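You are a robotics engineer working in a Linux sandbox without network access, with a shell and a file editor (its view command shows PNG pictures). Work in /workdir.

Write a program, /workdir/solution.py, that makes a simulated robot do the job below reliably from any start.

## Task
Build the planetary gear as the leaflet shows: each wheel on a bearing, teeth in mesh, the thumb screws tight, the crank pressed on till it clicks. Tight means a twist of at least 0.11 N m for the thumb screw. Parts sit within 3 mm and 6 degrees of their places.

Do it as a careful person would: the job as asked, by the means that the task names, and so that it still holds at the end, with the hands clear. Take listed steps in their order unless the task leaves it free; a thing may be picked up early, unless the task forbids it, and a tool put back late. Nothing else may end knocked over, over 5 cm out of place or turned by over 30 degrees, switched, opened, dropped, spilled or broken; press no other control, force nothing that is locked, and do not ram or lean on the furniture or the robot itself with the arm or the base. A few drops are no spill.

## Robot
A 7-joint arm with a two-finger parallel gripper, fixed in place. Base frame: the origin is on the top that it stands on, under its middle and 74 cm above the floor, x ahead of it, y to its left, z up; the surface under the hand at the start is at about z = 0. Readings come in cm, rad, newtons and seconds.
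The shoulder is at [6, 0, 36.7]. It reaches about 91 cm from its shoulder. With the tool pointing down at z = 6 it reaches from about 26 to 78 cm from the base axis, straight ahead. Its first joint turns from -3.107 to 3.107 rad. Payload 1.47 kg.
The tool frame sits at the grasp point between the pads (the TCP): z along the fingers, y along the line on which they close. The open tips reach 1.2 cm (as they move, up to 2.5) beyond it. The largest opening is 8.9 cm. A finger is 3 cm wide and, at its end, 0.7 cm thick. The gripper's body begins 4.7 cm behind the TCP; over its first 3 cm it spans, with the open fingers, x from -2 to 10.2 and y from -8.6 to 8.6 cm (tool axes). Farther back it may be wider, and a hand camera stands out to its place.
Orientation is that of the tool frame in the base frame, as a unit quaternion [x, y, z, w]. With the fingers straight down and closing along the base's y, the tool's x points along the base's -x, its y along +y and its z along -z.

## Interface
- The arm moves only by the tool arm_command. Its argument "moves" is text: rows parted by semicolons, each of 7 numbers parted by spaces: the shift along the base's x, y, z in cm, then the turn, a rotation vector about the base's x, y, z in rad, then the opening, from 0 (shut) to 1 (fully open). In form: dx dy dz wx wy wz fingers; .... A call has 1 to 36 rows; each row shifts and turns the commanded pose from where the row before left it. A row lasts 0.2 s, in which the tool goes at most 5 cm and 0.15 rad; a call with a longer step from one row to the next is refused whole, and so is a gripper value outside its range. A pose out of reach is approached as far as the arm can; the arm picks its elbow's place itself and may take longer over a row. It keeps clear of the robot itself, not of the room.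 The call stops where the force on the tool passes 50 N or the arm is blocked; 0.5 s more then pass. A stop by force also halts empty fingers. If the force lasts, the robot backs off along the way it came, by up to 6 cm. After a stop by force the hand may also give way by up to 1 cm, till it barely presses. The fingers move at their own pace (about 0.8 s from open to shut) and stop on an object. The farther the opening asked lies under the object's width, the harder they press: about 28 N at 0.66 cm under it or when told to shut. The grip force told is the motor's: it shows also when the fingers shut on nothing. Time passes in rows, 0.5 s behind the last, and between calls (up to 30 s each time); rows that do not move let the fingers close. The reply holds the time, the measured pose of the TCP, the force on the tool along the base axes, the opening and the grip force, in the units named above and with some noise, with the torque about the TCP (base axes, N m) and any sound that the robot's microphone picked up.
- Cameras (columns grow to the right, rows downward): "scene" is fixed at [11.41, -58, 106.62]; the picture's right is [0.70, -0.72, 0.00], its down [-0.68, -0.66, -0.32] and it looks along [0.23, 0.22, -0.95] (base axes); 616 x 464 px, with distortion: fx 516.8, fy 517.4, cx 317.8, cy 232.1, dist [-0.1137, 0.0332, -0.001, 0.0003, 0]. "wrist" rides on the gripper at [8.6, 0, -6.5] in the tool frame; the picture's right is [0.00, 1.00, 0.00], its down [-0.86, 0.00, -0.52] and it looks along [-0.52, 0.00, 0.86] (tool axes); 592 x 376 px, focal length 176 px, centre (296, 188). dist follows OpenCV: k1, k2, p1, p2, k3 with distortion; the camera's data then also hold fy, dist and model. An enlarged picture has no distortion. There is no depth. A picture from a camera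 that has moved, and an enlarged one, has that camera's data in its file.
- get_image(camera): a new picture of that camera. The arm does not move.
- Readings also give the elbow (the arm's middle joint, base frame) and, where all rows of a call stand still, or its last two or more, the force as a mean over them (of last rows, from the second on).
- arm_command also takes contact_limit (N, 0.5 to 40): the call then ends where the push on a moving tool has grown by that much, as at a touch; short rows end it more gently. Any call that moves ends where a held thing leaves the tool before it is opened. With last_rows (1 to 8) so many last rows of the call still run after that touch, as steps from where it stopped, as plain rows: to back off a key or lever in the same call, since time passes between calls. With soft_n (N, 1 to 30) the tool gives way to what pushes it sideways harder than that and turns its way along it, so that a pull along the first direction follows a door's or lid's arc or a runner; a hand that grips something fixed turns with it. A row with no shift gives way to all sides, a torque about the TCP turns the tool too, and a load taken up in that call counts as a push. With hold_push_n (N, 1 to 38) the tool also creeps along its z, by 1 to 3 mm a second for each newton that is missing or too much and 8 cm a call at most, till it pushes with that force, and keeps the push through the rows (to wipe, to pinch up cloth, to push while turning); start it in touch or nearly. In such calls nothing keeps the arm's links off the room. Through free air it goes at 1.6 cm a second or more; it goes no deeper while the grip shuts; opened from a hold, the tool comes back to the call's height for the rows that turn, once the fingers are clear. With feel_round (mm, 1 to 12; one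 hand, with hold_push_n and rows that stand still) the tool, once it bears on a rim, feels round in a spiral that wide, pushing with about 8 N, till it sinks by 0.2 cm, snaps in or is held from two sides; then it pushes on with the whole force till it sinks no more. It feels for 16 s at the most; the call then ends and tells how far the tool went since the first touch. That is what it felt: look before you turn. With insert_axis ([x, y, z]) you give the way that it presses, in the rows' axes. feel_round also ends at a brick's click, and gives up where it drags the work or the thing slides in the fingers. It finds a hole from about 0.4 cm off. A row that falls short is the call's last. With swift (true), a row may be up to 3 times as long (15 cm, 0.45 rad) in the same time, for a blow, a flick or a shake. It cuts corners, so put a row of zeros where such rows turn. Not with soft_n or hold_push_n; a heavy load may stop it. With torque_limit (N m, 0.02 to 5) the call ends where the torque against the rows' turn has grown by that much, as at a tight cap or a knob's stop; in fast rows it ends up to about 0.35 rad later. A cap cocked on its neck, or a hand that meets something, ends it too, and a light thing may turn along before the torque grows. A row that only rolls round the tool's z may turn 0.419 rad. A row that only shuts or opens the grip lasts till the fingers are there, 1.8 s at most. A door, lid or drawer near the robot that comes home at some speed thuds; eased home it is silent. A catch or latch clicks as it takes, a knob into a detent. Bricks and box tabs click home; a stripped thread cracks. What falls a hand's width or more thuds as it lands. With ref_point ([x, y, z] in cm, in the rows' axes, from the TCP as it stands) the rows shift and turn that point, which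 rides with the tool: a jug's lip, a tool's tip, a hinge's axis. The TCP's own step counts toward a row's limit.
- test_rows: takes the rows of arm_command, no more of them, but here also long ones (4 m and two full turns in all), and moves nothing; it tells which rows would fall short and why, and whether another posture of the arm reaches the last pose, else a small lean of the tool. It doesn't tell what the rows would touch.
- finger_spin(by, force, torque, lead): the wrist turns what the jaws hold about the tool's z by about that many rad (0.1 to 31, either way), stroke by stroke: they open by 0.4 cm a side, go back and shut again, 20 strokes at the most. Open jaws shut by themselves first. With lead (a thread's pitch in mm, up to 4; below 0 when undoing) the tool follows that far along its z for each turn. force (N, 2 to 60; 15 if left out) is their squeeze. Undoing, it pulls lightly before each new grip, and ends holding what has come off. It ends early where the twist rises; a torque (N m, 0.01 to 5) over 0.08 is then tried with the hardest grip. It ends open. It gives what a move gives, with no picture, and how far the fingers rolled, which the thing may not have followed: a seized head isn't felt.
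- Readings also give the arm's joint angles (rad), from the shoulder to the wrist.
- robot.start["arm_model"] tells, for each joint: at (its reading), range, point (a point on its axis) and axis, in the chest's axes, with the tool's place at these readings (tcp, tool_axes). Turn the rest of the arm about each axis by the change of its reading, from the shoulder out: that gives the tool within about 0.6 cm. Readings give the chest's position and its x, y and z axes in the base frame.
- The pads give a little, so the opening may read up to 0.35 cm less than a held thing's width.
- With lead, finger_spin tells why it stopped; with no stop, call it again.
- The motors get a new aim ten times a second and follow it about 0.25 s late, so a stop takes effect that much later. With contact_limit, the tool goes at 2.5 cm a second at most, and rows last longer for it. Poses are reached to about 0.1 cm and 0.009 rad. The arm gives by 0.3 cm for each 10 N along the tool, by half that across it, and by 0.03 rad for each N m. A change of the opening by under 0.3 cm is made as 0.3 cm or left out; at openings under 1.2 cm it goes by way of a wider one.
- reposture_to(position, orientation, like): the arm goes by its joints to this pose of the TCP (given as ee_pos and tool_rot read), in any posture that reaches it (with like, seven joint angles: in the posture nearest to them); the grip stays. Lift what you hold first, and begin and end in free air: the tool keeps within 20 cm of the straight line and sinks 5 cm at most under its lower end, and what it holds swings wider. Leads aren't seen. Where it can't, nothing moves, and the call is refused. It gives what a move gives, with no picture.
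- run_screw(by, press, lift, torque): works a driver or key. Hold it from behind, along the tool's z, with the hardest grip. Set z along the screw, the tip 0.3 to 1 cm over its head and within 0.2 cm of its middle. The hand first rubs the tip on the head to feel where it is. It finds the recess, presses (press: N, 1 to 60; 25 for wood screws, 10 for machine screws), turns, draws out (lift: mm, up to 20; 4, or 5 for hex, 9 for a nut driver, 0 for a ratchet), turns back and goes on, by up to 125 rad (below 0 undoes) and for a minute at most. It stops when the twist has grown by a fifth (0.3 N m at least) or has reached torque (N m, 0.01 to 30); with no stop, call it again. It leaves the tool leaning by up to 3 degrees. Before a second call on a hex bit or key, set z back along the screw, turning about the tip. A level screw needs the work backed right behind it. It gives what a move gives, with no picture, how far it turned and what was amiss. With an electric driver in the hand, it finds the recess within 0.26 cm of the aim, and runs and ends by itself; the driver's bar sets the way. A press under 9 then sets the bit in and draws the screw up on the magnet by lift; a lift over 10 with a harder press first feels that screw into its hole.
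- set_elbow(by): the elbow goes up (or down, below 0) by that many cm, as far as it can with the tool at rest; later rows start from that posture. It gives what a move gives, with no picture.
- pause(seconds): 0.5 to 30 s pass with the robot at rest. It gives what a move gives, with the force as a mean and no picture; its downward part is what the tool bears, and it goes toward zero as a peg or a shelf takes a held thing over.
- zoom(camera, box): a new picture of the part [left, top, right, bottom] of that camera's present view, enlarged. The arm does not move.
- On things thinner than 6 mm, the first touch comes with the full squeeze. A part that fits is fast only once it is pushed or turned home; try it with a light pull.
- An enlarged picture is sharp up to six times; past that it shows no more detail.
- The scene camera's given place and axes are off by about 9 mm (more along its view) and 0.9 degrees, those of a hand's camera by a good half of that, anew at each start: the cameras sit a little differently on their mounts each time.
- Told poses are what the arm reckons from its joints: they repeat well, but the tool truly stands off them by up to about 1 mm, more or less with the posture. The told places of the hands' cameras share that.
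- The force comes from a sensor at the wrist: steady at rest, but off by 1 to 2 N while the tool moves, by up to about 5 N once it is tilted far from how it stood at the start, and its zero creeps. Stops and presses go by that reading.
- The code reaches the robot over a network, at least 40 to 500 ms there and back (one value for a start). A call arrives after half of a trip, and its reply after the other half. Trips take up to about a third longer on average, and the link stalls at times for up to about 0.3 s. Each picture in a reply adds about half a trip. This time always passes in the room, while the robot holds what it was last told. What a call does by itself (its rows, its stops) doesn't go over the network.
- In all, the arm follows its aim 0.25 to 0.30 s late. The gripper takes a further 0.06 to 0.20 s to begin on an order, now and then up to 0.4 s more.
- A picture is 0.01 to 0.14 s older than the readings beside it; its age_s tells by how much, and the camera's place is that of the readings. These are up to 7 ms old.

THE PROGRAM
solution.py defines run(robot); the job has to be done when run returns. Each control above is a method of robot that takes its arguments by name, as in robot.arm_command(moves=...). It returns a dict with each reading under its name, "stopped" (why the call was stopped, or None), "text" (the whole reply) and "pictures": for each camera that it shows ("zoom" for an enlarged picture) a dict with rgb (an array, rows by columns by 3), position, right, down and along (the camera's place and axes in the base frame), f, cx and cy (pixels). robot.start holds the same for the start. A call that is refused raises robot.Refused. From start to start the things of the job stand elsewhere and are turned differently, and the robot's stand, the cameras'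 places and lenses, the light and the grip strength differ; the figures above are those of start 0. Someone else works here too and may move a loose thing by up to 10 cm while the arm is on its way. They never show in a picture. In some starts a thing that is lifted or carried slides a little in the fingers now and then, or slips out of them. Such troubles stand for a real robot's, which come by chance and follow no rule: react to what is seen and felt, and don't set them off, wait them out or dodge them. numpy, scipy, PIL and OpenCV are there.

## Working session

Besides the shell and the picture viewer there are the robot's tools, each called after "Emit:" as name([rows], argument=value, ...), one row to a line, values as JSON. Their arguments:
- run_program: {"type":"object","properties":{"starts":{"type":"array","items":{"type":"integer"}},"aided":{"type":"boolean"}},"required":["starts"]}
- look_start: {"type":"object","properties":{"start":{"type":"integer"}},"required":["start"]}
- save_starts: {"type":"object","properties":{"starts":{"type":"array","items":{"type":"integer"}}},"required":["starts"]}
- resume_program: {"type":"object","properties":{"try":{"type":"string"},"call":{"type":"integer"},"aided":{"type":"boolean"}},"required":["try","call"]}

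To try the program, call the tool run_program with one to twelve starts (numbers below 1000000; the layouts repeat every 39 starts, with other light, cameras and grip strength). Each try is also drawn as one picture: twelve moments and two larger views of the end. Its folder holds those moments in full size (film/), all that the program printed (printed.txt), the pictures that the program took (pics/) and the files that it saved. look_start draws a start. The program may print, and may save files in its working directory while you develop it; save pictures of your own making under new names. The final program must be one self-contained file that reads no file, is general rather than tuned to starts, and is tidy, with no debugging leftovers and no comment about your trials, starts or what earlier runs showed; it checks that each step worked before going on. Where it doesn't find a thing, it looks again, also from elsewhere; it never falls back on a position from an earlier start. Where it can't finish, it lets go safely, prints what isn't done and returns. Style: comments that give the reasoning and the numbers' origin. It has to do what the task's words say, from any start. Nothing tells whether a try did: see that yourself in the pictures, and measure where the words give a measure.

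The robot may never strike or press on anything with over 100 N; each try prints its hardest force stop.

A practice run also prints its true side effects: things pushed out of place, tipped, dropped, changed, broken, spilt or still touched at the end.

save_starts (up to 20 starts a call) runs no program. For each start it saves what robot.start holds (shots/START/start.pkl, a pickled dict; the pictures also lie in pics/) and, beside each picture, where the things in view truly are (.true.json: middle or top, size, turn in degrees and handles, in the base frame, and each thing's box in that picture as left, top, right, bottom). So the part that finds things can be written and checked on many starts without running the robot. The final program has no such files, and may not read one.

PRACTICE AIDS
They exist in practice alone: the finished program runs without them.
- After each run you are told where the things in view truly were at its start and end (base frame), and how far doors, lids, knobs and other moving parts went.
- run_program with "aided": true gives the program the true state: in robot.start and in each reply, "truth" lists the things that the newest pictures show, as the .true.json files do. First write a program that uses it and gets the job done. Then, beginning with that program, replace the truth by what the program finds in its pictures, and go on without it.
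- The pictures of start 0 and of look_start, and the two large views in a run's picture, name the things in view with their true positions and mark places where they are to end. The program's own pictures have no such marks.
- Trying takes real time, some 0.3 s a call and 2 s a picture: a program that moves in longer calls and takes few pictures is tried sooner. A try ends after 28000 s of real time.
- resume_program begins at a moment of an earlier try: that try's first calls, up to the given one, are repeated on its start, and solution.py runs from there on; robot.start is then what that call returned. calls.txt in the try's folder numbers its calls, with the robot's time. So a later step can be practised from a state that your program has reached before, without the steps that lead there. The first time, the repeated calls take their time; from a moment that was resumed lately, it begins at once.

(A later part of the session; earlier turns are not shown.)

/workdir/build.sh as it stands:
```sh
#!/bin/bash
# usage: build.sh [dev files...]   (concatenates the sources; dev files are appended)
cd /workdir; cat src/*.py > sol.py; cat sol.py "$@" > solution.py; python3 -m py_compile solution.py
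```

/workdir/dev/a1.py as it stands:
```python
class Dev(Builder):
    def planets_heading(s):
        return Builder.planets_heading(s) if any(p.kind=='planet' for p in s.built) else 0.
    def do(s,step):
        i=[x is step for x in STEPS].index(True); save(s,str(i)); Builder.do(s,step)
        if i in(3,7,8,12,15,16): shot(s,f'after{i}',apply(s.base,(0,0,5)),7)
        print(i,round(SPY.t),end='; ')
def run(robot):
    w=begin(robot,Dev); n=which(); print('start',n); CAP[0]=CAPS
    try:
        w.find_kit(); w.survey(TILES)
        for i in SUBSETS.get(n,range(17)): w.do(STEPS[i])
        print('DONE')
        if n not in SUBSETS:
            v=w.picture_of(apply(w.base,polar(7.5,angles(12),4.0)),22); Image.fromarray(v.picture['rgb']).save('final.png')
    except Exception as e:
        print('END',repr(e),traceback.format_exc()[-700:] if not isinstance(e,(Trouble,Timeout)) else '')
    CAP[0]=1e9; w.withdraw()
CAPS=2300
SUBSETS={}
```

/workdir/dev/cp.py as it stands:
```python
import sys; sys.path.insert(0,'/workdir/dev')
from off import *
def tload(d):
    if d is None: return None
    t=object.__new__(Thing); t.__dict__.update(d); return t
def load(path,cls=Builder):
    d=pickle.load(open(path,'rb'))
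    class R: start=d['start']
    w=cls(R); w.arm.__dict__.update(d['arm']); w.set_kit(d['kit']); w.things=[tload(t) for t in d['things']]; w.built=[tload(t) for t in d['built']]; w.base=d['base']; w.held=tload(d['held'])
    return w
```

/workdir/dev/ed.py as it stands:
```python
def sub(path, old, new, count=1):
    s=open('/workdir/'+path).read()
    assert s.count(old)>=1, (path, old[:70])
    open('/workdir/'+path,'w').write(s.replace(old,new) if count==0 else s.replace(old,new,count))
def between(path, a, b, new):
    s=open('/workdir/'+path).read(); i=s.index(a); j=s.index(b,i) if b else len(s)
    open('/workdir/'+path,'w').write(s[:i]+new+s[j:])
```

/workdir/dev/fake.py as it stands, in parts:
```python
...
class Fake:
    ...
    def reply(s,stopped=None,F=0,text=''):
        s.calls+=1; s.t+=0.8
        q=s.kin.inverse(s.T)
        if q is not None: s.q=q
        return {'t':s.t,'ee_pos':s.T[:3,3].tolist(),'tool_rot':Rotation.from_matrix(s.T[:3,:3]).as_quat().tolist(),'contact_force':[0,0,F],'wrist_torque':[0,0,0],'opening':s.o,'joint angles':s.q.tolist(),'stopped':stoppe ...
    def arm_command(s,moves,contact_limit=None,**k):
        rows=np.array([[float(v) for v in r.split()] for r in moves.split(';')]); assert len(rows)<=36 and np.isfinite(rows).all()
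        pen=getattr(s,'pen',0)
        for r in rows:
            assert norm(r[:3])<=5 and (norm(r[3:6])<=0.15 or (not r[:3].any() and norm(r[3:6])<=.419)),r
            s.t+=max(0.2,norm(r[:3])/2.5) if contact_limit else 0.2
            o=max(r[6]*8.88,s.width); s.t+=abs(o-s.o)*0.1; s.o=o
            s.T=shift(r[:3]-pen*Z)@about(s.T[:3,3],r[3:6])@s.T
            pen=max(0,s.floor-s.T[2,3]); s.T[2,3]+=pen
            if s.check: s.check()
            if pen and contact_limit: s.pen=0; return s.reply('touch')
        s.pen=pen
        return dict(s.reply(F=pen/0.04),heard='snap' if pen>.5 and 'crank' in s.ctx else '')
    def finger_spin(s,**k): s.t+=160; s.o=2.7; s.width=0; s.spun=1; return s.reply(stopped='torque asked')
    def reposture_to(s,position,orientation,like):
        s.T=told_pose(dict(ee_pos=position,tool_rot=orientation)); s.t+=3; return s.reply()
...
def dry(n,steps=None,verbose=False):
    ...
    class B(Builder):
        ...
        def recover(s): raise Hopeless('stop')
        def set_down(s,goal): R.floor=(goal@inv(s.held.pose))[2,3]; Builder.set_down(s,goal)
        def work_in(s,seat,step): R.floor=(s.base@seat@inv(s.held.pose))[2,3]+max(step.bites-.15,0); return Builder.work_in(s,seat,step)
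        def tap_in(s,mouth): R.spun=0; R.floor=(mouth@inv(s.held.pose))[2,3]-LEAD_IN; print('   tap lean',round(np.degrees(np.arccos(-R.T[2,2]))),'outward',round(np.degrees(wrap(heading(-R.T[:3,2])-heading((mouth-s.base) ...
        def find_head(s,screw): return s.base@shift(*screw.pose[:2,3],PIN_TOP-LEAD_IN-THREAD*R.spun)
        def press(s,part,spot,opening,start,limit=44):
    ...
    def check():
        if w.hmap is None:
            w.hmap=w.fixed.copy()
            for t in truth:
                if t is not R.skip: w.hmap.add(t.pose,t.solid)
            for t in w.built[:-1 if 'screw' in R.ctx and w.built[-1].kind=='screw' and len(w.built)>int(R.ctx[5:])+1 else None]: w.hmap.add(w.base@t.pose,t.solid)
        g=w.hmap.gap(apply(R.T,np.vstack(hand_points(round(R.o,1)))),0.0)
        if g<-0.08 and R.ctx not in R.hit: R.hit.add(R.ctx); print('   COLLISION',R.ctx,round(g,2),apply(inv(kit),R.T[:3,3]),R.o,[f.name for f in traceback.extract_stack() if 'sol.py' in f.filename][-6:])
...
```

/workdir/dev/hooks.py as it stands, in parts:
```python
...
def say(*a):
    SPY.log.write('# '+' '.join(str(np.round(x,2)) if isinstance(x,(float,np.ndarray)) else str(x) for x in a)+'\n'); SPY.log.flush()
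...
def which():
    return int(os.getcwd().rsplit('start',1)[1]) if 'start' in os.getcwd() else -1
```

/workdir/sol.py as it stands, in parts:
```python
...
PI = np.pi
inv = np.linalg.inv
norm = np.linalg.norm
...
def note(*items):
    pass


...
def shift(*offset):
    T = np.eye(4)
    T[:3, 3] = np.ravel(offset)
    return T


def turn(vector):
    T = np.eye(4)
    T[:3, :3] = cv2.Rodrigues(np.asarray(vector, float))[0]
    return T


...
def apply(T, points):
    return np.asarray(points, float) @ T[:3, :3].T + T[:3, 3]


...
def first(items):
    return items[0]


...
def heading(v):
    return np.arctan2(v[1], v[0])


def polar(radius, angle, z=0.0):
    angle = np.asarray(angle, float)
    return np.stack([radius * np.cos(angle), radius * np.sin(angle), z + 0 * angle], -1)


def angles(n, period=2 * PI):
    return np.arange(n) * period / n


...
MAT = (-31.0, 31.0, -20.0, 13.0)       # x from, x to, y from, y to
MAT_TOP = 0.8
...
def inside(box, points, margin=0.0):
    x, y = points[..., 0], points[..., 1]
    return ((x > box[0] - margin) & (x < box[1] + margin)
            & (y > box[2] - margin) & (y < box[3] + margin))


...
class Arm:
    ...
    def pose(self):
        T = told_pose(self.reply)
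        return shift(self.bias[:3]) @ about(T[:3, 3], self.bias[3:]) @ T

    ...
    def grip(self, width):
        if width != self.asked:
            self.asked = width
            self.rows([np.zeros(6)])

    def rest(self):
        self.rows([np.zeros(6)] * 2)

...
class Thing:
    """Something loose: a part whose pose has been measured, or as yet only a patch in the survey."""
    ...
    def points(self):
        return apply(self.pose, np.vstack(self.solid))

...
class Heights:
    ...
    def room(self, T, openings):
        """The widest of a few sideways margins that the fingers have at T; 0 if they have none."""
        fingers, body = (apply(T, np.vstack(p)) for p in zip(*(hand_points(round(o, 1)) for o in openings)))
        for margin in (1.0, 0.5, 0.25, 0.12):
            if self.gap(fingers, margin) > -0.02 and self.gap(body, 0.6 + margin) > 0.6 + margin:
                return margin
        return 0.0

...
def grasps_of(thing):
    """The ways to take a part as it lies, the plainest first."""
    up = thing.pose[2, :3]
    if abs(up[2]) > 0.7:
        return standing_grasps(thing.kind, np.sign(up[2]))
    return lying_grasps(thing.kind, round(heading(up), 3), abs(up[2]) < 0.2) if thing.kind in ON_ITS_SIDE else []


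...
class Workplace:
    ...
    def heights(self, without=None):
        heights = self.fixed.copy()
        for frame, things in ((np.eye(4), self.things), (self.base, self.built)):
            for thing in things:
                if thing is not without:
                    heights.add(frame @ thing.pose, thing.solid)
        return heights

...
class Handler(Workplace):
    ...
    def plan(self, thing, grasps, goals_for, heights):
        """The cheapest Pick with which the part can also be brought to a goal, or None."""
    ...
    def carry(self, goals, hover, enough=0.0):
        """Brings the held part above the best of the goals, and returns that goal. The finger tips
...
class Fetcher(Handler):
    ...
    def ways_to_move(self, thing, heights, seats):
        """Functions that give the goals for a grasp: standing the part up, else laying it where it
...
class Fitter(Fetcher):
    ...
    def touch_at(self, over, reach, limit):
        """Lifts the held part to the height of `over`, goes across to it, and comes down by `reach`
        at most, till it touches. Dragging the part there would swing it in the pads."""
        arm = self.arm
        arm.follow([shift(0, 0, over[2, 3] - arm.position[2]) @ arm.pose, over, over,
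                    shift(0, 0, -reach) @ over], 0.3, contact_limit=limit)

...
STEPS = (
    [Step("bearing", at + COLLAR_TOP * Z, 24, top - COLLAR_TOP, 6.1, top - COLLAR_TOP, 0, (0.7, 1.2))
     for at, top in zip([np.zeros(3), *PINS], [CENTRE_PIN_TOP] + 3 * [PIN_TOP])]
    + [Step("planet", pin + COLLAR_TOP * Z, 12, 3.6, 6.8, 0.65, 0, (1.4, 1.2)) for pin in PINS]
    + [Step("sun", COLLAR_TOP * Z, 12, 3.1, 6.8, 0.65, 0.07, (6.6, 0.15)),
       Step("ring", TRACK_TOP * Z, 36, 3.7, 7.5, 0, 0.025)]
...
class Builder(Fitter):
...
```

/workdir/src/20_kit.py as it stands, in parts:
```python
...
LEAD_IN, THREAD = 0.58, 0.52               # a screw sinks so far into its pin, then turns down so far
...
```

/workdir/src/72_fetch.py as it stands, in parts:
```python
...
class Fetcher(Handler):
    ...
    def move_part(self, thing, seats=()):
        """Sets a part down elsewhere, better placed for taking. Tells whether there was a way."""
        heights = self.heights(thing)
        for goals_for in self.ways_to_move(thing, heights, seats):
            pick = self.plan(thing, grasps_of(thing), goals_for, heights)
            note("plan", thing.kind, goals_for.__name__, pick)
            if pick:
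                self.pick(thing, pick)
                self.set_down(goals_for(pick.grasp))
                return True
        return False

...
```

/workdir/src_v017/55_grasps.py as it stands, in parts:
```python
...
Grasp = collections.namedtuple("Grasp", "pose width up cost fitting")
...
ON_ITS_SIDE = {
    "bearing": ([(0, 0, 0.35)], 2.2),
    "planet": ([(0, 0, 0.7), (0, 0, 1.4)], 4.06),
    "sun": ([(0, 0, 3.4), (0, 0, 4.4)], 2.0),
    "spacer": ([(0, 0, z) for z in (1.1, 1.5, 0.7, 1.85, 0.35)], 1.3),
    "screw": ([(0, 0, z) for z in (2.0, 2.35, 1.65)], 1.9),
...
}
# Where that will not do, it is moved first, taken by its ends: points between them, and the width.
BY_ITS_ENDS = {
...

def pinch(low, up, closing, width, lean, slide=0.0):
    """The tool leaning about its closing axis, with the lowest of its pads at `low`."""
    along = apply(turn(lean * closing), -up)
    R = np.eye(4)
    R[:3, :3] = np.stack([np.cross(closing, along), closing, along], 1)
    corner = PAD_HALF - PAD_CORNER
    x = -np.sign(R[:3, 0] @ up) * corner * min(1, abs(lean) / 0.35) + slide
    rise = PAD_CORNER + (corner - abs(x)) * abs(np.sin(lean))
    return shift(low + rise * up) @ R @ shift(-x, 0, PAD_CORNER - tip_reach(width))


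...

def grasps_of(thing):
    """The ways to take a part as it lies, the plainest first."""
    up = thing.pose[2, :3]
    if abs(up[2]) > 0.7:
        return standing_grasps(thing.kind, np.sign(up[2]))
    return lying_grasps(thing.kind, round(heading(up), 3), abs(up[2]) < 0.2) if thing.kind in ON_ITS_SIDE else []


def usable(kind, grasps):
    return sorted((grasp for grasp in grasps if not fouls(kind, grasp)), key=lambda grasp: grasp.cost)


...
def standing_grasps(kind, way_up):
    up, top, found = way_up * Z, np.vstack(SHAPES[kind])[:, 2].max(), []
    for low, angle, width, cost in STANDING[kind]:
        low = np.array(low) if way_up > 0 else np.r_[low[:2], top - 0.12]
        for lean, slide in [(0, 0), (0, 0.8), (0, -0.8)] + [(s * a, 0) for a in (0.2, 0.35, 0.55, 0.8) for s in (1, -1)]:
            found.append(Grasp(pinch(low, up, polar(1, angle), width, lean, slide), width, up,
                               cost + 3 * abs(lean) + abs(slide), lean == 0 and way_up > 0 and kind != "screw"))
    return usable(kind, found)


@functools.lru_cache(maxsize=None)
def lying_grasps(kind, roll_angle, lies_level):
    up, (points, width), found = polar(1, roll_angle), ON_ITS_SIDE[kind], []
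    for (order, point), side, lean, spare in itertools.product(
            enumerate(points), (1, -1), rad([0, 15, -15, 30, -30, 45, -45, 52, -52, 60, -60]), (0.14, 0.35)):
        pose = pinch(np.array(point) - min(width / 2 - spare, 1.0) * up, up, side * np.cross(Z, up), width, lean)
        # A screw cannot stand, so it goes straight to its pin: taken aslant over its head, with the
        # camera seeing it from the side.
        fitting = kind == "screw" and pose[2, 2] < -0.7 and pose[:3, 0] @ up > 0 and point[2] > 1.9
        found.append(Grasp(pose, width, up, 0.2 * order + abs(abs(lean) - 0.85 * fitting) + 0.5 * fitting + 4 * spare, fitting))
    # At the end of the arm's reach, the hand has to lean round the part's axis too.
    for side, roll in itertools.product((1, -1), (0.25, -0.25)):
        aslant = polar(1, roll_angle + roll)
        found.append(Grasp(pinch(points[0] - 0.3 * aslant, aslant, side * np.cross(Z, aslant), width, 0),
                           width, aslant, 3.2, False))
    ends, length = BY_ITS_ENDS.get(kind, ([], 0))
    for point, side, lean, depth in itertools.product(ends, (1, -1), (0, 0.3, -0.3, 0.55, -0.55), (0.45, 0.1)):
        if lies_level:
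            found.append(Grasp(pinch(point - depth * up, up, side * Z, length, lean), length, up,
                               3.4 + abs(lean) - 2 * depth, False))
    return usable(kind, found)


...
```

```bash
cd /workdir && grep -n "plan screw\|TROUBLE\|examine.*screw\|picked screw\|CHECK" runs/017_start15/log.txt | sed -n '14,50p' | cut -c1-170; echo; grep -n "plan screw\|TROUBLE\|examine.*screw\|picked screw\|CHECK" runs/017_start10/log.txt | sed -n '14,40p' | cut -c1-170;  echo; grep -n "plan screw\|TROUBLE\|examine.*screw\|picked screw\|CHECK" runs/017_start8/log.txt | sed -n '14,40p' | cut -c1-170
```

```text
816:# CHECKPOINT 12 call 550
858:# CHECKPOINT 13 call 577
864:# examine 582 screw 0.91 merit 2.25 [25.54  6.52  1.75] tilt 90.0
865:# plan screw direct None
866:# plan screw lying ('cost', 0.56, 'open', 3.1, 'z.up', -1.0, 'cam', 0.0)
875:# picked screw 1.8 [-0.01  0.   -0.02 -0.    0.   -0.  ]
892:# examine 602 screw 0.85 merit 1.0 [14.79  7.5   1.76] tilt 90.0
893:# plan screw direct ('cost', 1.32, 'open', 3.1, 'z.up', -0.62, 'cam', 0.79)
902:# picked screw 1.84 [-0.03 -0.   -0.04 -0.   -0.   -0.  ]
941:# CHECKPOINT 14 call 635
951:# examine 644 screw 0.84 merit 2.13 [-9.09 12.32  1.73] tilt 90.0
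952:# plan screw direct None
953:# plan screw lying ('cost', 0.56, 'open', 3.1, 'z.up', -1.0, 'cam', 0.0)
962:# picked screw 1.8 [-0.01  0.    0.02 -0.   -0.01  0.  ]
979:# examine 664 screw 0.9 merit 1.0 [16.56  5.72  1.75] tilt 90.0
980:# plan screw direct ('cost', 1.32, 'open', 3.1, 'z.up', -0.71, 'cam', 0.71)
993:# picked screw 1.84 [-0.02  0.   -0.    0.    0.   -0.  ]
1040:# CHECKPOINT 15 call 705
1046:# examine 710 screw 0.91 merit 2.01 [ 23.85 -22.51   0.93] tilt 90.0
1047:# plan screw direct None
1048:# plan screw lying ('cost', 3.5, 'open', 3.72, 'z.up', -0.96, 'cam', 0.3)
1056:# picked screw 1.44 [-0.02  0.    0.02  0.    0.   -0.  ]
1058:# TROUBLE the fingers closed to 1.4 cm on the screw
1070:# examine 727 screw 0.86 merit 1.9 [ 23.8  -23.06   0.23] tilt 64.17
1071:# plan screw direct None
1072:# plan screw lying None
1073:# plan screw direct None
1074:# plan screw lying None
1075:# TROUBLE the fingers cannot get at the screw
1086:# examine 736 screw 0.77 merit 1.88 [ 23.83 -23.13   0.18] tilt 64.17
1087:# plan screw direct None
1088:# plan screw lying None
1089:# plan screw direct None
1090:# plan screw lying None
1091:# TROUBLE the fingers cannot get at the screw
1102:# examine 745 screw 0.88 merit 1.91 [ 23.86 -23.09   0.21] tilt 64.17
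1103:# plan screw direct None

720:# CHECKPOINT 10 call 489
746:# examine 511 screw 0.89 merit 2.08 [ 26.22 -22.84   0.94] tilt 90.0
807:# CHECKPOINT 11 call 552
849:# CHECKPOINT 12 call 579
931:# CHECKPOINT 13 call 626
937:# examine 631 screw 0.88 merit 1.0 [-13.21 -17.11   1.74] tilt 90.0
938:# plan screw direct ('cost', 1.26, 'open', 3.1, 'z.up', -0.5, 'cam', 0.87)
947:# picked screw 1.84 [-0.03 -0.   -0.06 -0.   -0.   -0.  ]
984:# CHECKPOINT 14 call 662
990:# examine 667 screw 1.01 merit 1.0 [ 26.32 -22.86   0.92] tilt 90.0
991:# plan screw direct None
992:# plan screw lying ('cost', 3.5, 'open', 3.72, 'z.up', -0.96, 'cam', 0.3)
1001:# picked screw 1.4 [-0.06  0.    0.15  0.   -0.    0.  ]
1003:# TROUBLE the fingers closed to 1.4 cm on the screw
1015:# examine 685 screw 0.89 merit 2.16 [ 26.21 -22.96   0.93] tilt 90.0
1016:# plan screw direct None
1017:# plan screw lying ('cost', 3.5, 'open', 3.72, 'z.up', -0.96, 'cam', 0.3)
1025:# picked screw 2.51 [-0.04  0.    0.13  0.   -0.   -0.  ]
1042:# examine 704 screw 0.92 merit 1.0 [22.33  3.06  1.75] tilt 90.0
1043:# plan screw direct ('cost', 1.32, 'open', 3.1, 'z.up', -0.62, 'cam', 0.79)
1052:# picked screw 1.84 [-0.02 -0.    0.01 -0.    0.01  0.  ]
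1110:# CHECKPOINT 15 call 756
1116:# examine 761 screw 0.75 merit 1.91 [15.68 -1.03  0.98] tilt 64.17
1117:# plan screw direct ('cost', 1.26, 'open', 3.1, 'z.up', -0.5, 'cam', 0.87)
1126:# picked screw 1.84 [-0.03  0.   -0.05 -0.01 -0.    0.  ]
1132:# TROUBLE the screw has slipped out of the fingers
1152:# examine 790 screw 0.37 merit 2.0 [11.46 -2.69  1.02] tilt 64.17

837:# CHECKPOINT 12 call 568
880:# CHECKPOINT 13 call 596
886:# examine 601 screw 0.81 merit 1.0 [ 13.71 -16.47   1.75] tilt 90.0
887:# plan screw direct ('cost', 1.96, 'open', 3.1, 'z.up', -0.71, 'cam', 0.71)
896:# picked screw 1.85 [-0.09  0.    0.08  0.    0.   -0.  ]
936:# CHECKPOINT 14 call 635
942:# examine 640 screw 0.87 merit 2.04 [ 19.93 -19.1    0.96] tilt 90.0
943:# plan screw direct None
944:# plan screw lying ('cost', 1.28, 'open', 3.1, 'z.up', -0.87, 'cam', -0.5)
953:# picked screw 1.8 [-0.01  0.    0.05  0.   -0.   -0.  ]
972:# TROUBLE the screw has shifted in the fingers past measuring
989:# examine 667 screw 0.85 merit 1.0 [18.    0.7   1.74] tilt 90.0
990:# plan screw direct ('cost', 1.32, 'open', 3.1, 'z.up', -0.62, 'cam', 0.79)
999:# picked screw 1.85 [ 0.09 -0.    0.03 -0.   -0.   -0.  ]
1043:# CHECKPOINT 15 call 703
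1049:# examine 708 screw 0.89 merit 1.99 [ 2.74 11.65  1.74] tilt 90.0
1050:# plan screw direct None
1051:# plan screw lying ('cost', 0.82, 'open', 3.1, 'z.up', -0.97, 'cam', -0.26)
1059:# picked screw 1.8 [-0.01 -0.    0.1   0.   -0.01  0.  ]
1088:# examine 727 screw 0.89 merit 1.0 [11.81 -0.84  1.71] tilt 90.0
1089:# plan screw direct ('cost', 1.32, 'open', 3.1, 'z.up', -0.71, 'cam', 0.71)
1098:# picked screw 1.85 [ 0.    0.    0.07 -0.   -0.    0.  ]
1148:# CHECKPOINT 16 call 767
1267:# TROUBLE the crank stopped 1.2 cm above its place
```

```bash
cd /workdir && cat > dev/t_edge.py <<'EOF'
import sys; sys.path.insert(0,'/workdir/dev')
from cp import *
import sol
rng=np.random.default_rng(int(sys.argv[2]) if len(sys.argv)>2 else 0); N=int(sys.argv[1])
Ws=[load(f'/workdir/runs/017_start{s}/cp_13.pkl') for s in (15,10,8,0,51)]
res=[]
for i in range(N):
    w=Ws[i%5]; w.things=[t for t in w.things if apply(inv(w.kit),t.middle)[0]>35 and t.merit>0 and t.kind!='screw']
    lean=rng.choice([PI/2,1.12],p=[.75,.25]); side=rng.choice(['front','right','back','left'],p=[.55,.25,.1,.1])
    while True:
        R=turn(rng.uniform(0,2*PI)*Z)@turn(lean*Y); d=rng.uniform(.6,2.6); u=rng.uniform(0,1)
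        at={'front':(-28+56*u,-20-d),'right':(31+d,-18+28*u),'back':(-28+56*u,13+min(d,1.4)),'left':(-31-d,-18+28*u)}[side]
        T=shift(*(np.array(at)-apply(R,(0,0,2.0))[:2]),-Thing('screw',R).points[:,2].min())@R
        P=Thing('screw',T).points
        if not (inside(MAT,P)&(P[:,2]<MAT_TOP)).any(): break
    t=Thing('screw',w.kit@T); h=w.heights(); t0=time.time()
    seats=[w.base@shift(STEPS[13].place)@turn(a*Z) for a in angles(24)]
    pick=w.plan(t,[g for g in grasps_of(t) if g.fitting],lambda g:seats,h); how='direct'
    if not pick:
        how='move'; pick=w.plan(t,grasps_of(t),w.ways_to_move(t,h,seats)[0],h)
    g=pick and pick.grasp
    if not pick or g.cost>2.5:
        ok=[x for x in grasps_of(t) if h.room(t.pose@x.pose,(x.width+.6,x.width))]
        print(i,side,np.round(at,1),'d %.1f'%d,'lean',round(np.degrees(lean)),'head',round(np.degrees(heading(T[:3,2]))),'reach',round(norm((t.middle-w.arm.kin.shoulder)[:2])),how,g and (round(g.cost,2),g.width),'roomy',len(ok),'%.1fs'%(time.time()-t0),flush=True)
    res.append(np.inf if not pick else g.cost)
res=np.array(res); print('none',np.isinf(res).mean(),'>2.5',(res>2.5).mean())
EOF
time python3 dev/t_edge.py 60
```

```text
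0 front [ 12.9 -21.8] d 1.8 lean 90 head -31 reach 63 move (3.2, 2.52) roomy 14 7.4s
3 right [32.8 -7.3] d 1.8 lean 90 head -127 reach 78 move None roomy 10 1.4s
4 left [-32.9   1.3] d 1.9 lean 64 head -113 reach 16 move None roomy 0 0.9s
6 right [32.8 -8.5] d 1.8 lean 90 head 116 reach 77 move None roomy 10 1.5s
7 back [-14.6  14.4] d 2.2 lean 90 head -60 reach 26 move None roomy 0 1.4s
8 front [-22.9 -21. ] d 1.0 lean 64 head 146 reach 28 move None roomy 0 1.4s
9 front [ 25.5 -21.5] d 1.5 lean 90 head -26 reach 78 move None roomy 12 1.6s
12 right [ 33.5 -14.8] d 2.5 lean 90 head -104 reach 73 move None roomy 12 1.2s
13 left [-33.5 -13.8] d 2.5 lean 90 head -7 reach 15 move None roomy 0 1.1s
14 back [-15.   14.4] d 1.6 lean 64 head -64 reach 35 move None roomy 0 1.1s
15 left [-32.7  -5.6] d 1.7 lean 64 head 96 reach 17 move None roomy 0 1.3s
19 front [ 17.3 -21.7] d 1.7 lean 90 head -149 reach 72 move (3.5, 2.52) roomy 12 3.1s
20 front [  7.1 -22.2] d 2.2 lean 90 head 149 reach 59 move (2.8, 2.52) roomy 74 3.0s
21 front [ 19.5 -21.8] d 1.8 lean 64 head -161 reach 69 move None roomy 0 1.5s
22 front [-27.4 -22.3] d 2.3 lean 90 head 150 reach 27 move (3.05, 2.52) roomy 65 3.1s
23 front [ -3.9 -21.4] d 1.4 lean 90 head 21 reach 44 move (3.2, 1.9) roomy 20 5.7s
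24 left [-32.2 -10.4] d 1.2 lean 90 head -81 reach 23 move None roomy 15 1.6s
25 back [27.7 14.3] d 1.3 lean 64 head -176 reach 73 move None roomy 0 1.4s
27 left [-33.3 -11.1] d 2.3 lean 64 head -91 reach 13 move None roomy 0 1.0s
28 right [32.7 -3.3] d 1.7 lean 90 head 70 reach 77 move (3.5, 2.52) roomy 20 2.7s
30 right [32.8 -1.1] d 1.8 lean 90 head 70 reach 77 move None roomy 10 1.6s
31 front [-18.1 -22.1] d 2.1 lean 64 head 180 reach 38 move None roomy 0 1.3s
32 front [ 23.1 -21.5] d 1.5 lean 90 head -46 reach 65 move (3.2, 2.52) roomy 19 2.6s
33 left [-32.9  -4.1] d 1.9 lean 64 head -47 reach 11 move None roomy 0 1.0s
34 right [33.  -5.1] d 2.0 lean 90 head 114 reach 82 move None roomy 4 1.6s
36 front [ 25.9 -21. ] d 1.0 lean 64 head -4 reach 74 move None roomy 0 1.5s
38 front [ -0.8 -22.2] d 2.2 lean 64 head -2 reach 47 move None roomy 13 3.1s
39 back [16.2 14.4] d 2.0 lean 90 head 31 reach 65 move (3.75, 2.52) roomy 3 3.6s
40 front [-21.7 -21.7] d 1.7 lean 64 head 150 reach 37 move None roomy 0 1.5s
42 back [-4.3 14.4] d 2.3 lean 90 head -7 reach 35 move (3.75, 2.52) roomy 1 3.5s
43 left [-33.1   7.6] d 2.1 lean 64 head -179 reach 16 move None roomy 15 1.8s
45 front [  4.8 -21.4] d 1.4 lean 90 head 154 reach 57 move (3.2, 1.9) roomy 20 5.8s
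46 left [-33.2   7.1] d 2.2 lean 90 head -114 reach 9 move None roomy 0 1.2s
47 front [ 27.8 -22.2] d 2.2 lean 90 head -168 reach 70 move (2.8, 2.52) roomy 46 2.5s
48 front [ -3.4 -22.1] d 2.1 lean 90 head 141 reach 46 move (2.8, 2.52) roomy 66 2.9s
49 front [ -0.9 -21.7] d 1.7 lean 90 head -49 reach 55 move (3.2, 2.52) roomy 41 3.6s
50 front [ 21.5 -20.9] d 0.9 lean 64 head 9 reach 71 move None roomy 0 1.4s
51 right [ 32.7 -17.7] d 1.7 lean 64 head 80 reach 79 move None roomy 0 1.6s
52 right [ 32.8 -15.9] d 1.8 lean 90 head -127 reach 73 move None roomy 6 2.1s
53 right [33.6  7.9] d 2.6 lean 90 head 142 reach 79 move None roomy 2 2.7s
54 right [33.4 -8.4] d 2.4 lean 90 head -102 reach 83 move None roomy 12 1.8s
55 back [-13.7  14.4] d 1.6 lean 90 head -149 reach 32 move None roomy 0 1.9s
56 front [ -5.9 -21.5] d 1.5 lean 90 head 39 reach 46 move (3.2, 1.9) roomy 20 3.9s
57 right [ 33.1 -15.7] d 2.1 lean 90 head -128 reach 73 move None roomy 4 1.2s
59 right [ 33.2 -13. ] d 2.2 lean 64 head -31 reach 84 move None roomy 44 1.4s
none 0.5166666666666667 >2.5 0.75
real	2m6.109s
user	1m58.422s
sys	0m0.195s
```

```bash
cd /workdir && cat > /tmp/p5.py <<'EOF'
import sys; sys.path.insert(0,'/workdir/dev')
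from ed import *
G='src/55_grasps.py'
between(G,"    # At the end of the arm's reach, the hand has","    return usable(kind, found)\n\n\ndef resting",'''    # Beside the mat's edge or at the end of the arm's reach, the tips go barely past the part's
    # widest, and the hand may have to lean round its axis too.
    leans = [(0, 0), (0, 1.0), (0, -1.0)] + [(s * a, 0) for a in (0.22, 0.45, 0.7) for s in (1, -1)]
    for side, roll, (lean, slide), depth in itertools.product((1, -1), (0, 0.2, -0.2, 0.4, -0.4), leans, (0.3, 0.1)):
        aslant = polar(1, roll_angle + roll)
        pose = pinch(points[0] - depth * aslant, aslant, side * np.cross(Z, aslant), width, lean, slide)
        found.append(Grasp(pose, width, aslant, 3.6 + abs(roll) + 0.6 * abs(lean) + 0.3 * abs(slide) - 4 * depth, False))
    ends, length, depths = BY_ITS_ENDS.get(kind, ([], 0, []))
    for point, side, lean, depth in itertools.product(ends, (1, -1), (0, 0.3, -0.3, 0.55, -0.55), depths):
        if lies_level:
            found.append(Grasp(pinch(point - depth * up, up, side * Z, length, lean), length, up,
                               3.4 + abs(lean) - 2 * depth + (kind == "screw"), False))
''')
between(G,"# Where that will not do","def pinch",'''# Where that will not do, it is moved first, taken by its ends: points between them, the width,
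# and how far past those points the tips may go. A screw's tip would slip off the pad's edge.
BY_ITS_ENDS = {
    "bearing": ([(0, 0, 0.35)], 0.7, (0.45, 0.1)),
    "planet": ([(0, 0, 0.7)], 1.4, (0.45, 0.1)),
    "spacer": ([(0, 0, 1.1)], 2.21, (0.45, 0.1)),
    "screw": ([(0, 0, 1.26)], 2.52, (0.6, 0.4)),
    "crank": ([(x, 0, 0.635) for x in (2.4, 1.2, 0)], 1.27, (0.45, 0.1)),
}


''')
T='dev/t_edge.py'
sub(T,"Ws=[","KD=sys.argv[3] if len(sys.argv)>3 else 'screw'; IDX={'screw':13,'spacer':9}[KD]\nWs=[")
sub(T,"cp_13.pkl","cp_{IDX}.pkl")
sub(T,"lean=rng.choice([PI/2,1.12],p=[.75,.25]); side=rng.choice(['front','right','back','left'],p=[.55,.25,.1,.1])\n    while True:\n","lean=rng.choice([PI/2,1.12],p=[.75,.25]) if KD=='screw' else PI/2\n    while True:\n        side=rng.choice(['front','right','back','left'],p=[.55,.25,.1,.1])\n")
sub(T,"(0,0,2.0))[:2]),-Thing('screw',R)","(0,0,2.0 if KD=='screw' else 1.1))[:2]),-Thing(KD,R)")
sub(T,"P=Thing('screw',T).points\n        if not (inside(MAT,P)&(P[:,2]<MAT_TOP)).any(): break","P=Thing(KD,T).points\n        if not (inside(MAT,P)&(P[:,2]<MAT_TOP)).any() and 30<norm(((w.kit@T)[:3,3]-w.arm.kin.shoulder)[:2])<78: break")
sub(T,"t=Thing('screw',w.kit@T)","t=Thing(KD,w.kit@T)")
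sub(T,"STEPS[13]","STEPS[IDX]")
sub(T,"how='move'; pick=w.plan(t,grasps_of(t),w.ways_to_move(t,h,seats)[0],h)","how='move'\n        for gf in w.ways_to_move(t,h,seats): pick=pick or w.plan(t,grasps_of(t),gf,h)")
sub(T,"g.cost>2.5:","g.cost>3.1:"); sub(T,"'>2.5',(res>2.5)","'>3.1',(res>3.1)")
EOF
python3 /tmp/p5.py && ./build.sh && (python3 dev/t_edge.py 60 1 spacer > /tmp/sp.txt & python3 dev/t_edge.py 60 0 screw; wait; cat /tmp/sp.txt)
```

```text
1 right [32.8 -7.3] d 1.8 lean 90 head -127 reach 77 move None roomy 6 4.5s
8 right [ 33.5 -17.6] d 2.5 lean 90 head -26 reach 79 move None roomy 0 6.4s
9 back [-15.   14.4] d 1.6 lean 64 head -64 reach 35 move None roomy 0 2.6s
15 right [32.1  6.2] d 1.1 lean 90 head 111 reach 77 move (3.9, 2.52) roomy 58 5.0s
18 right [31.9 -6.9] d 0.9 lean 64 head -103 reach 77 move None roomy 26 3.7s
25 right [32.3 -6.3] d 1.3 lean 90 head 81 reach 77 move (3.9, 2.52) roomy 32 5.1s
30 back [22.3 14.4] d 1.6 lean 90 head -157 reach 67 move None roomy 0 3.7s
35 back [-13.7  14.4] d 1.6 lean 90 head -149 reach 32 move None roomy 0 3.5s
41 right [32.8 -3. ] d 1.8 lean 64 head 61 reach 76 move None roomy 44 3.6s
42 right [32.8 -6.4] d 1.8 lean 90 head 40 reach 70 move (3.5, 1.9) roomy 20 5.7s
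48 right [32.2 -2.7] d 1.2 lean 90 head 123 reach 77 move (3.62, 1.9) roomy 66 4.5s
56 right [32.9  1.2] d 1.9 lean 64 head -116 reach 76 move None roomy 1 2.6s
none 0.13333333333333333 >3.1 0.2
Still running in the background as job /tmp/bash_jobs.1000/527c2aaf1f42 (pid 9373).
```

```bash
sleep 100; cat /tmp/sp.txt; ps aux | grep t_edge | head -3
```

```text
2 right [32.6  9.5] d 1.6 lean 90 head 101 reach 70 move None roomy 11 7.8s
4 front [-24.5 -21.5] d 1.5 lean 90 head -170 reach 37 move (3.5, 2.21) roomy 28 61.8s
5 back [14.2 14.4] d 1.6 lean 90 head -177 reach 59 move (3.75, 2.21) roomy 2 25.7s
7 back [-1.6 14.4] d 2.4 lean 90 head -50 reach 38 move (3.62, 1.3) roomy 1 27.8s
9 back [-1.  13.9] d 0.9 lean 90 head -13 reach 48 move None roomy 0 9.6s
12 front [ -4.4 -21.1] d 1.1 lean 90 head 2 reach 40 move (3.5, 2.21) roomy 12 24.7s
17 right [33.1 -7.8] d 2.1 lean 90 head -58 reach 71 move None roomy 2 5.3s
19 front [-20.6 -21. ] d 1.0 lean 90 head 176 reach 39 move (3.75, 2.21) roomy 12 25.5s
agent     9407  0.0  0.0   4320  2644 ?        S    02:59   0:00 grep t_edge
```

```bash
cd /workdir && pkill -f t_edge; cat > /tmp/p6.py <<'EOF'
import sys; sys.path.insert(0,'/workdir/dev')
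from ed import *
G='src/55_grasps.py'
between(G,"def grasps_of(thing):","def usable",'''def grasps_of(thing):
    """The plain ways to take a part as it lies, the plainest first."""
    up = thing.pose[2, :3]
    if abs(up[2]) > 0.7:
        return standing_grasps(thing.kind, np.sign(up[2]))
    return lying_grasps(thing.kind, round(heading(up), 3)) if thing.kind in ON_ITS_SIDE else []


''')
sub(G,"def lying_grasps(kind, roll_angle, lies_level):","def lying_grasps(kind, roll_angle):")
between(G,"    # Beside the mat's edge or","def resting",'''    return usable(kind, found)


def awkward_grasps(thing):
    """For a part that lies beside the mat's edge or at the end of the arm's reach: the tips go
    barely past its widest, and the hand may lean round its axis or be a little askew to it."""
    kind, vertical, found = thing.kind, thing.pose[2, :3], []
    if abs(vertical[2]) > 0.7 or kind not in ON_ITS_SIDE:
        return []
    points, width = ON_ITS_SIDE[kind]
    leans = [(0, 0), (0, 1.0), (0, -1.0)] + [(s * a, 0) for a in (0.22, 0.45, 0.7) for s in (1, -1)]
    for side, roll, askew, (lean, slide), depth in itertools.product(
            (1, -1), (0, 0.2, -0.2, 0.4, -0.4), (0, 0.3, -0.3), leans, (0.3, 0.1)):
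        up = polar(1, heading(vertical) + roll)
        closing, span = apply(turn(askew * up), side * np.cross(Z, up)), width + 0.6 * abs(askew)
        cost = 1.2 + abs(roll) + 4 * abs(askew) + 0.6 * abs(lean) + 0.3 * abs(slide) - 4 * depth
        found.append(Grasp(pinch(points[0] - depth * up, up, closing, span, lean, slide), span, up, cost, False))
    up, (ends, length, depths) = polar(1, heading(vertical)), BY_ITS_ENDS.get(kind, ([], 0, []))
    for point, side, lean, depth in itertools.product(ends, (1, -1), (0, 0.3, -0.3, 0.55, -0.55), depths):
        if abs(vertical[2]) < 0.2:
            found.append(Grasp(pinch(point - depth * up, up, side * Z, length, lean), length, up,
                               1 + abs(lean) - 2 * depth + (kind == "screw"), False))
    return usable(kind, found)


''')
F='src/72_fetch.py'
between(F,"        for goals_for in self.ways_to_move(","            note(\"plan\", thing.kind, goals_for",'''        for grasps, goals_for in itertools.product((grasps_of, awkward_grasps), self.ways_to_move(thing, heights, seats)):
            pick = self.plan(thing, grasps(thing), goals_for, heights)
''')
sub(F,'note("plan", thing.kind, goals_for.__name__, pick)','note("plan", thing.kind, grasps.__name__[:5] + " " + goals_for.__name__, pick)')
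T='dev/t_edge.py'
sub(T,"how='move'\n        for gf in w.ways_to_move(t,h,seats): pick=pick or w.plan(t,grasps_of(t),gf,h)","how='move'; ways=w.ways_to_move(t,h,seats)\n        for gf in ways: pick=pick or w.plan(t,grasps_of(t),gf,h)\n    if not pick:\n        how='awk'; G=awkward_grasps(t)\n        for gf in ways: pick=pick or w.plan(t,G,gf,h)")
sub(T,"g.cost>3.1:","(how=='awk' and g.cost>.9):"); sub(T,"for x in grasps_of(t) if h","for x in G if h")
sub(T,"'>3.1',(res>3.1).mean()","'awk',np.mean(hows)"); sub(T,"res=[]","res=[]; hows=[]"); sub(T,"    res.append(","    hows.append(how=='awk'); res.append(")
EOF
python3 /tmp/p6.py && ./build.sh && (timeout 500 python3 dev/t_edge.py 40 1 spacer > /tmp/sp.txt & timeout 500 python3 dev/t_edge.py 60 0 screw; wait; cat /tmp/sp.txt)
```

```text
1 right [32.8 -7.3] d 1.8 lean 90 head -127 reach 77 awk None roomy 23 14.2s
8 right [ 33.5 -17.6] d 2.5 lean 90 head -26 reach 79 awk None roomy 20 10.8s
9 back [-15.   14.4] d 1.6 lean 64 head -64 reach 35 awk None roomy 0 9.6s
15 right [32.1  6.2] d 1.1 lean 90 head 111 reach 77 awk (1.5, 2.52) roomy 136 13.0s
18 right [31.9 -6.9] d 0.9 lean 64 head -103 reach 77 awk None roomy 49 14.3s
25 right [32.3 -6.3] d 1.3 lean 90 head 81 reach 77 awk (1.5, 2.52) roomy 62 12.4s
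30 back [22.3 14.4] d 1.6 lean 90 head -157 reach 67 awk (2.42, 2.08) roomy 1 16.3s
35 back [-13.7  14.4] d 1.6 lean 90 head -149 reach 32 awk None roomy 1 9.7s
41 right [32.8 -3. ] d 1.8 lean 64 head 61 reach 76 awk (1.47, 2.08) roomy 112 10.8s
42 right [32.8 -6.4] d 1.8 lean 90 head 40 reach 70 awk (1.1, 1.9) roomy 43 8.7s
48 right [32.2 -2.7] d 1.2 lean 90 head 123 reach 77 awk (1.22, 1.9) roomy 172 9.1s
56 right [32.9  1.2] d 1.9 lean 64 head -116 reach 76 awk None roomy 5 8.0s
none 0.1 awk 0.43333333333333335
2 right [32.6  9.5] d 1.6 lean 90 head 101 reach 70 awk None roomy 19 12.7s
4 front [-24.5 -21.5] d 1.5 lean 90 head -170 reach 37 awk (1.1, 2.21) roomy 63 65.0s
5 back [14.2 14.4] d 1.6 lean 90 head -177 reach 59 awk (1.35, 2.21) roomy 2 47.6s
7 back [-1.6 14.4] d 2.4 lean 90 head -50 reach 38 awk (1.22, 1.3) roomy 2 37.1s
9 back [-1.  13.9] d 0.9 lean 90 head -13 reach 48 awk None roomy 0 10.6s
12 front [ -4.4 -21.1] d 1.1 lean 90 head 2 reach 40 awk (1.1, 2.21) roomy 24 30.5s
```

```bash
cd /workdir && pkill -f t_edge; cat > /tmp/p7.py <<'EOF'
import sys; sys.path.insert(0,'/workdir/dev')
from ed import *
K='dev/fake.py'
sub(K,"def arm_command(s,moves,contact_limit=None,**k):","def arm_command(s,moves,contact_limit=None,torque_limit=None,**k):")
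sub(K,"            if s.check: s.check()\n","            if s.check: s.check()\n            if torque_limit:\n                s.turned+=-r[5]\n                if s.turned>38: s.spun=1; return s.reply('the torque grew')\n")
between(K,"    def finger_spin","    def reposture_to","")
between(K,"        def set_down(s,goal)","        def find_head",'''        def carry(s,goals,hover,enough=0.):
            g=Builder.carry(s,goals,hover,enough); R.floor=(g@inv(s.held.pose))[2,3]; return g
        def work_in(s,T,step,axis): R.floor=T[2,3]+max(step.bites-.15,0); return Builder.work_in(s,T,step,axis)
        def find_mouth(s,T,step,axis): R.floor=T[2,3]+step.bites-.15; s.touch_at(shift(0,0,step.entry+.35)@T,1,3)
        def tap_in(s,T): R.spun=R.turned=0; R.floor=T[2,3]-LEAD_IN; print('   tap lean',round(np.degrees(np.arccos(-R.T[2,2]))),R.q); return Builder.tap_in(s,T)
        def screw_down(s,free):
            R.width=1.85; r=Builder.screw_down(s,free); R.width=0; return r
''')
EOF
python3 /tmp/p7.py && (timeout 560 python3 dev/fake.py 8,10,12 > /tmp/f2.txt 2>&1 & timeout 560 python3 dev/fake.py 0,2,3; wait; cat /tmp/f2.txt)
```

```text
   plan bearing direct None
   plan bearing grasp standing (1.65, 3.4, -0.52)
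   plan bearing direct None
   plan bearing grasp standing (0.6, 3.4, -0.2)
   goal 3.3975337111229624
   plan spacer direct None
   plan spacer grasp standing (1.05, 2.5, 0.34)
   goal 3.4344737148046303
   plan spacer direct None
   plan spacer grasp standing (1.05, 2.5, 0.34)
   goal 3.2687161153287723
   plan screw direct None
   plan screw grasp lying (np.float64(0.56), 3.1, 0.0)
   goal 1.2545149228954935
   tap lean 45 [-0.514  0.955  0.     1.328 -0.178  1.625 -0.191]
   tap lean 30 [-0.978  0.363  0.     2.33   0.815  0.739  0.684]
   tap lean 45 [-0.837  1.085  0.     1.086  0.15   1.743  0.175]
   plan crank direct None
   plan crank grasp standing None
   plan crank grasp lying (np.float64(0.56), 2.7, 0.0)
   plan crank direct None
   plan crank grasp standing (np.float64(1.28), 2.7, -0.5)
   goal 1.407811245315814
0 t 1583 calls 889 pics 143 30 (be,48,6) (be,51,5) (be,87,6) (be,85,5) (pl,70,4) (pl,61,1) (pl,51,1) (su,56,4) (ri,42,6) (sp,36,7) (sp,61,7) (sp,57,9) (ca,31,2) (sc,251,11) (sc,230,2) (sc,228,2) (cr,108,8)
   plan planet direct None
   plan planet grasp standing (1.05, 5.3, -0.34)
   goal 3.396221338066641
   goal 3.4190045199053545
   plan spacer direct None
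   plan spacer grasp standing (1.05, 2.5, 0.34)
   goal 3.2582410586567154
   plan screw direct None
   plan screw grasp lying (np.float64(1.08), 3.1, 0.5)
   tap lean 38 [-0.695  0.766  0.     1.629 -0.267  1.371 -0.295]
   plan screw direct None
   plan screw grasp lying None
   plan screw awkwa lying (1.1, 3.7, 0.3)
   goal 1.3957164327182119
   tap lean 45 [-1.332  0.578  0.     2.052  0.736  1.119  0.483]
   plan screw direct None
   plan screw grasp lying (np.float64(1.08), 3.1, 0.5)
   tap lean 45 [-0.984  1.142  0.     0.975  0.046  1.808  0.055]
   plan crank direct None
   plan crank grasp standing (np.float64(1.28), 2.7, -0.5)
   goal 1.4087259131794385
2 t 1565 calls 875 pics 138 26 (be,43,2) (be,50,2) (be,59,3) (be,48,2) (pl,58,1) (pl,100,6) (pl,52,2) (su,60,2) (ri,40,2) (sp,31,3) (sp,38,5) (sp,64,8) (ca,31,1) (sc,256,5) (sc,261,9) (sc,259,6) (cr,88,4)
   plan planet direct None
   plan planet grasp standing (1.05, 5.3, -0.34)
   plan spacer direct None
   plan spacer grasp standing (0.6, 2.5, 0.2)
   goal 3.461208809352085
   goal 3.4540192812281485
   goal 3.2969559582958117
   plan screw direct None
   plan screw grasp lying (np.float64(0.56), 3.1, 0.0)
   goal 1.287156093796724
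   tap lean 45 [ 0.101  0.831  0.     1.566 -0.296  1.487 -0.282]
   plan screw direct None
   plan screw grasp lying (np.float64(1.02), 3.1, -0.26)
   goal 1.3897558867298725
   tap lean 45 [-0.578  0.56   0.     2.086  0.718  1.117  0.46 ]
   plan screw direct None
   plan screw grasp lying (np.float64(0.56), 3.1, 0.0)
   tap lean 38 [-0.211  0.91   0.     1.359  0.031  1.535  0.039]
   plan crank direct None
   plan crank grasp standing None
   plan crank grasp lying (np.float64(0.56), 2.7, 0.0)
   plan crank direct None
   plan crank grasp standing (np.float64(1.28), 2.7, -0.5)
   goal 1.444946883975446
3 t 1545 calls 887 pics 141 29 (be,44,2) (be,47,2) (be,50,2) (be,54,1) (pl,53,1) (pl,94,4) (pl,50,1) (su,48,1) (ri,40,2) (sp,66,4) (sp,36,3) (sp,33,3) (ca,32,0) (sc,250,4) (sc,249,3) (sc,254,4) (cr,113,6)
   plan bearing direct None
   plan bearing grasp standing (1.65, 3.4, -0.52)
   goal 1.7971218542857441
   goal 1.0226657243341684
   goal 1.0172200060079009
   plan bearing direct None
   plan bearing grasp standing (1.05, 3.4, -0.34)
   goal 1.0268931373702945
   plan planet direct None
   plan planet grasp standing (0.6, 5.3, -0.2)
   goal 1.0134645457698026
   plan ring direct None
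   plan ring grasp standing (1.65, 2.8, -0.52)
   goal 3.577046895384448
   goal 3.602529488848493
   goal 3.4332692453539098
   goal 1.3002763126052763
   tap lean 45 [ 0.282  0.675  0.     1.872 -0.361  1.33  -0.283]
   plan screw direct None
   plan screw grasp lying (np.float64(1.28), 3.1, -0.5)
   tap lean 38 [-0.429  0.398  0.     2.298  0.599  0.999  0.405]
   plan screw direct None
   plan screw grasp lying (np.float64(0.82), 3.1, -0.26)
   goal 1.213539440211971
   tap lean 45 [-0.062  0.86   0.     1.517 -0.046  1.55  -0.045]
   plan crank direct None
   plan crank grasp standing None
   plan crank grasp lying None
   plan crank awkwa standing None
   plan crank awkwa lying (0.1, 2.5, -0.0)
   plan crank direct None
   plan crank grasp standing (np.float64(1.35), 2.7, 0.71)
   goal 1.2495456887105374
   goal 1.5442373465241577
8 t 1656 calls 928 pics 149 38 (be,90,11) (be,57,4) (be,60,3) (be,85,7) (pl,62,4) (pl,88,5) (pl,51,1) (su,56,3) (ri,77,15) (sp,31,10) (sp,34,7) (sp,34,6) (ca,33,1) (sc,230,3) (sc,255,9) (sc,252,4) (cr,121,26)
   plan planet direct None
   plan planet grasp standing (1.05, 5.3, -0.34)
   goal 3.4650014747465367
   goal 3.4583331275500226
   plan spacer direct None
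   plan spacer grasp standing None
   plan spacer grasp lying (np.float64(0.82), 2.5, 0.26)
   plan spacer direct None
   plan spacer grasp standing (np.float64(2.01), 1.9, 0.87)
   goal 3.3005449154047617
   plan carrier direct None
   plan carrier grasp standing (1.05, 3.2, 0.34)
   tap lean 30 [ 0.098  0.563  0.     1.965 -0.374  1.061 -0.433]
   plan screw direct None
   plan screw grasp lying None
   plan screw awkwa lying (1.67, 3.3, -0.43)
   goal 1.5253239355777917
   tap lean 45 [-0.579  0.355  0.     2.483  1.404  0.789  0.431]
   plan screw direct None
   plan screw grasp lying (np.float64(0.56), 3.1, 0.0)
   tap lean 38 [-0.208  0.91   0.     1.36   0.03   1.533  0.038]
   plan crank direct None
   plan crank grasp standing None
   plan crank grasp lying (np.float64(0.56), 2.7, 0.0)
   plan crank direct None
   plan crank grasp standing (np.float64(1.55), 2.7, 0.71)
   goal 1.4494155249179652
10 t 1702 calls 941 pics 163 29 (be,53,3) (be,48,2) (be,50,2) (be,54,1) (pl,51,2) (pl,93,4) (pl,57,1) (su,55,1) (ri,40,2) (sp,31,3) (sp,61,5) (sp,115,46) (ca,68,2) (sc,234,2) (sc,281,11) (sc,256,3) (cr,123,8)
   goal 1.4913436495211936
   plan sun direct None
   plan sun grasp standing (0.6, 3.2, 0.2)
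   goal 3.3098640453651726
   goal 3.3136072850604457
   plan spacer direct None
   plan spacer grasp standing (1.65, 2.5, 0.52)
   goal 3.1412738155700484
   plan screw direct None
   plan screw grasp lying (np.float64(0.56), 3.1, 0.0)
   goal 1.2903719611253106
   tap lean 45 [ 1.683  1.039  0.     1.18  -0.289  1.66  -0.328]
   plan screw direct None
   plan screw grasp lying (np.float64(0.56), 2.5, 0.0)
   goal 1.4033103224431698
   tap lean 45 [1.066 0.661 0.    1.906 0.743 1.151 0.546]
   plan screw direct None
   plan screw grasp lying (np.float64(0.82), 3.1, -0.26)
   goal 1.3047439015278475
   tap lean 45 [1.242 1.21  0.    0.863 0.324 1.788 0.404]
   plan crank direct None
   plan crank grasp standing None
   plan crank grasp lying (np.float64(0.56), 2.7, 0.0)
   plan crank direct None
   plan crank grasp standing (np.float64(1.28), 2.7, -0.5)
   goal 1.3104131919427653
12 t 1529 calls 880 pics 141 29 (be,51,1) (be,46,1) (be,46,1) (be,49,1) (pl,58,1) (pl,49,1) (pl,48,1) (su,83,2) (ri,38,2) (sp,33,2) (sp,34,3) (sp,60,7) (ca,35,0) (sc,246,4) (sc,253,4) (sc,259,4) (cr,111,6)
```

```bash
cd /workdir && cat > dev/e11.py <<'EOF'
SUBSETS={n:[0,7,13,14,15,16] for n in (9,18,15)}
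_sd=Builder.screw_down
def screw_down(s,free):
    r=_sd(s,free); say('free',free,r)
    if which()==9 and sum(p.kind=='screw' for p in s.built)==3:
        arm=s.arm; arm.roll(-.6,.36); arm.rest(); arm.grip(0); arm.rest()
        for i in range(22): arm.roll(.05,.051); say('over',i,arm.reply['wrist_torque'],arm.reply.get('heard'),arm.position)
        arm.grip(2.45)
    return r
Dev.screw_down=screw_down
EOF
./build.sh dev/hooks.py dev/a1.py dev/e11.py
```

```text
(no output)
```

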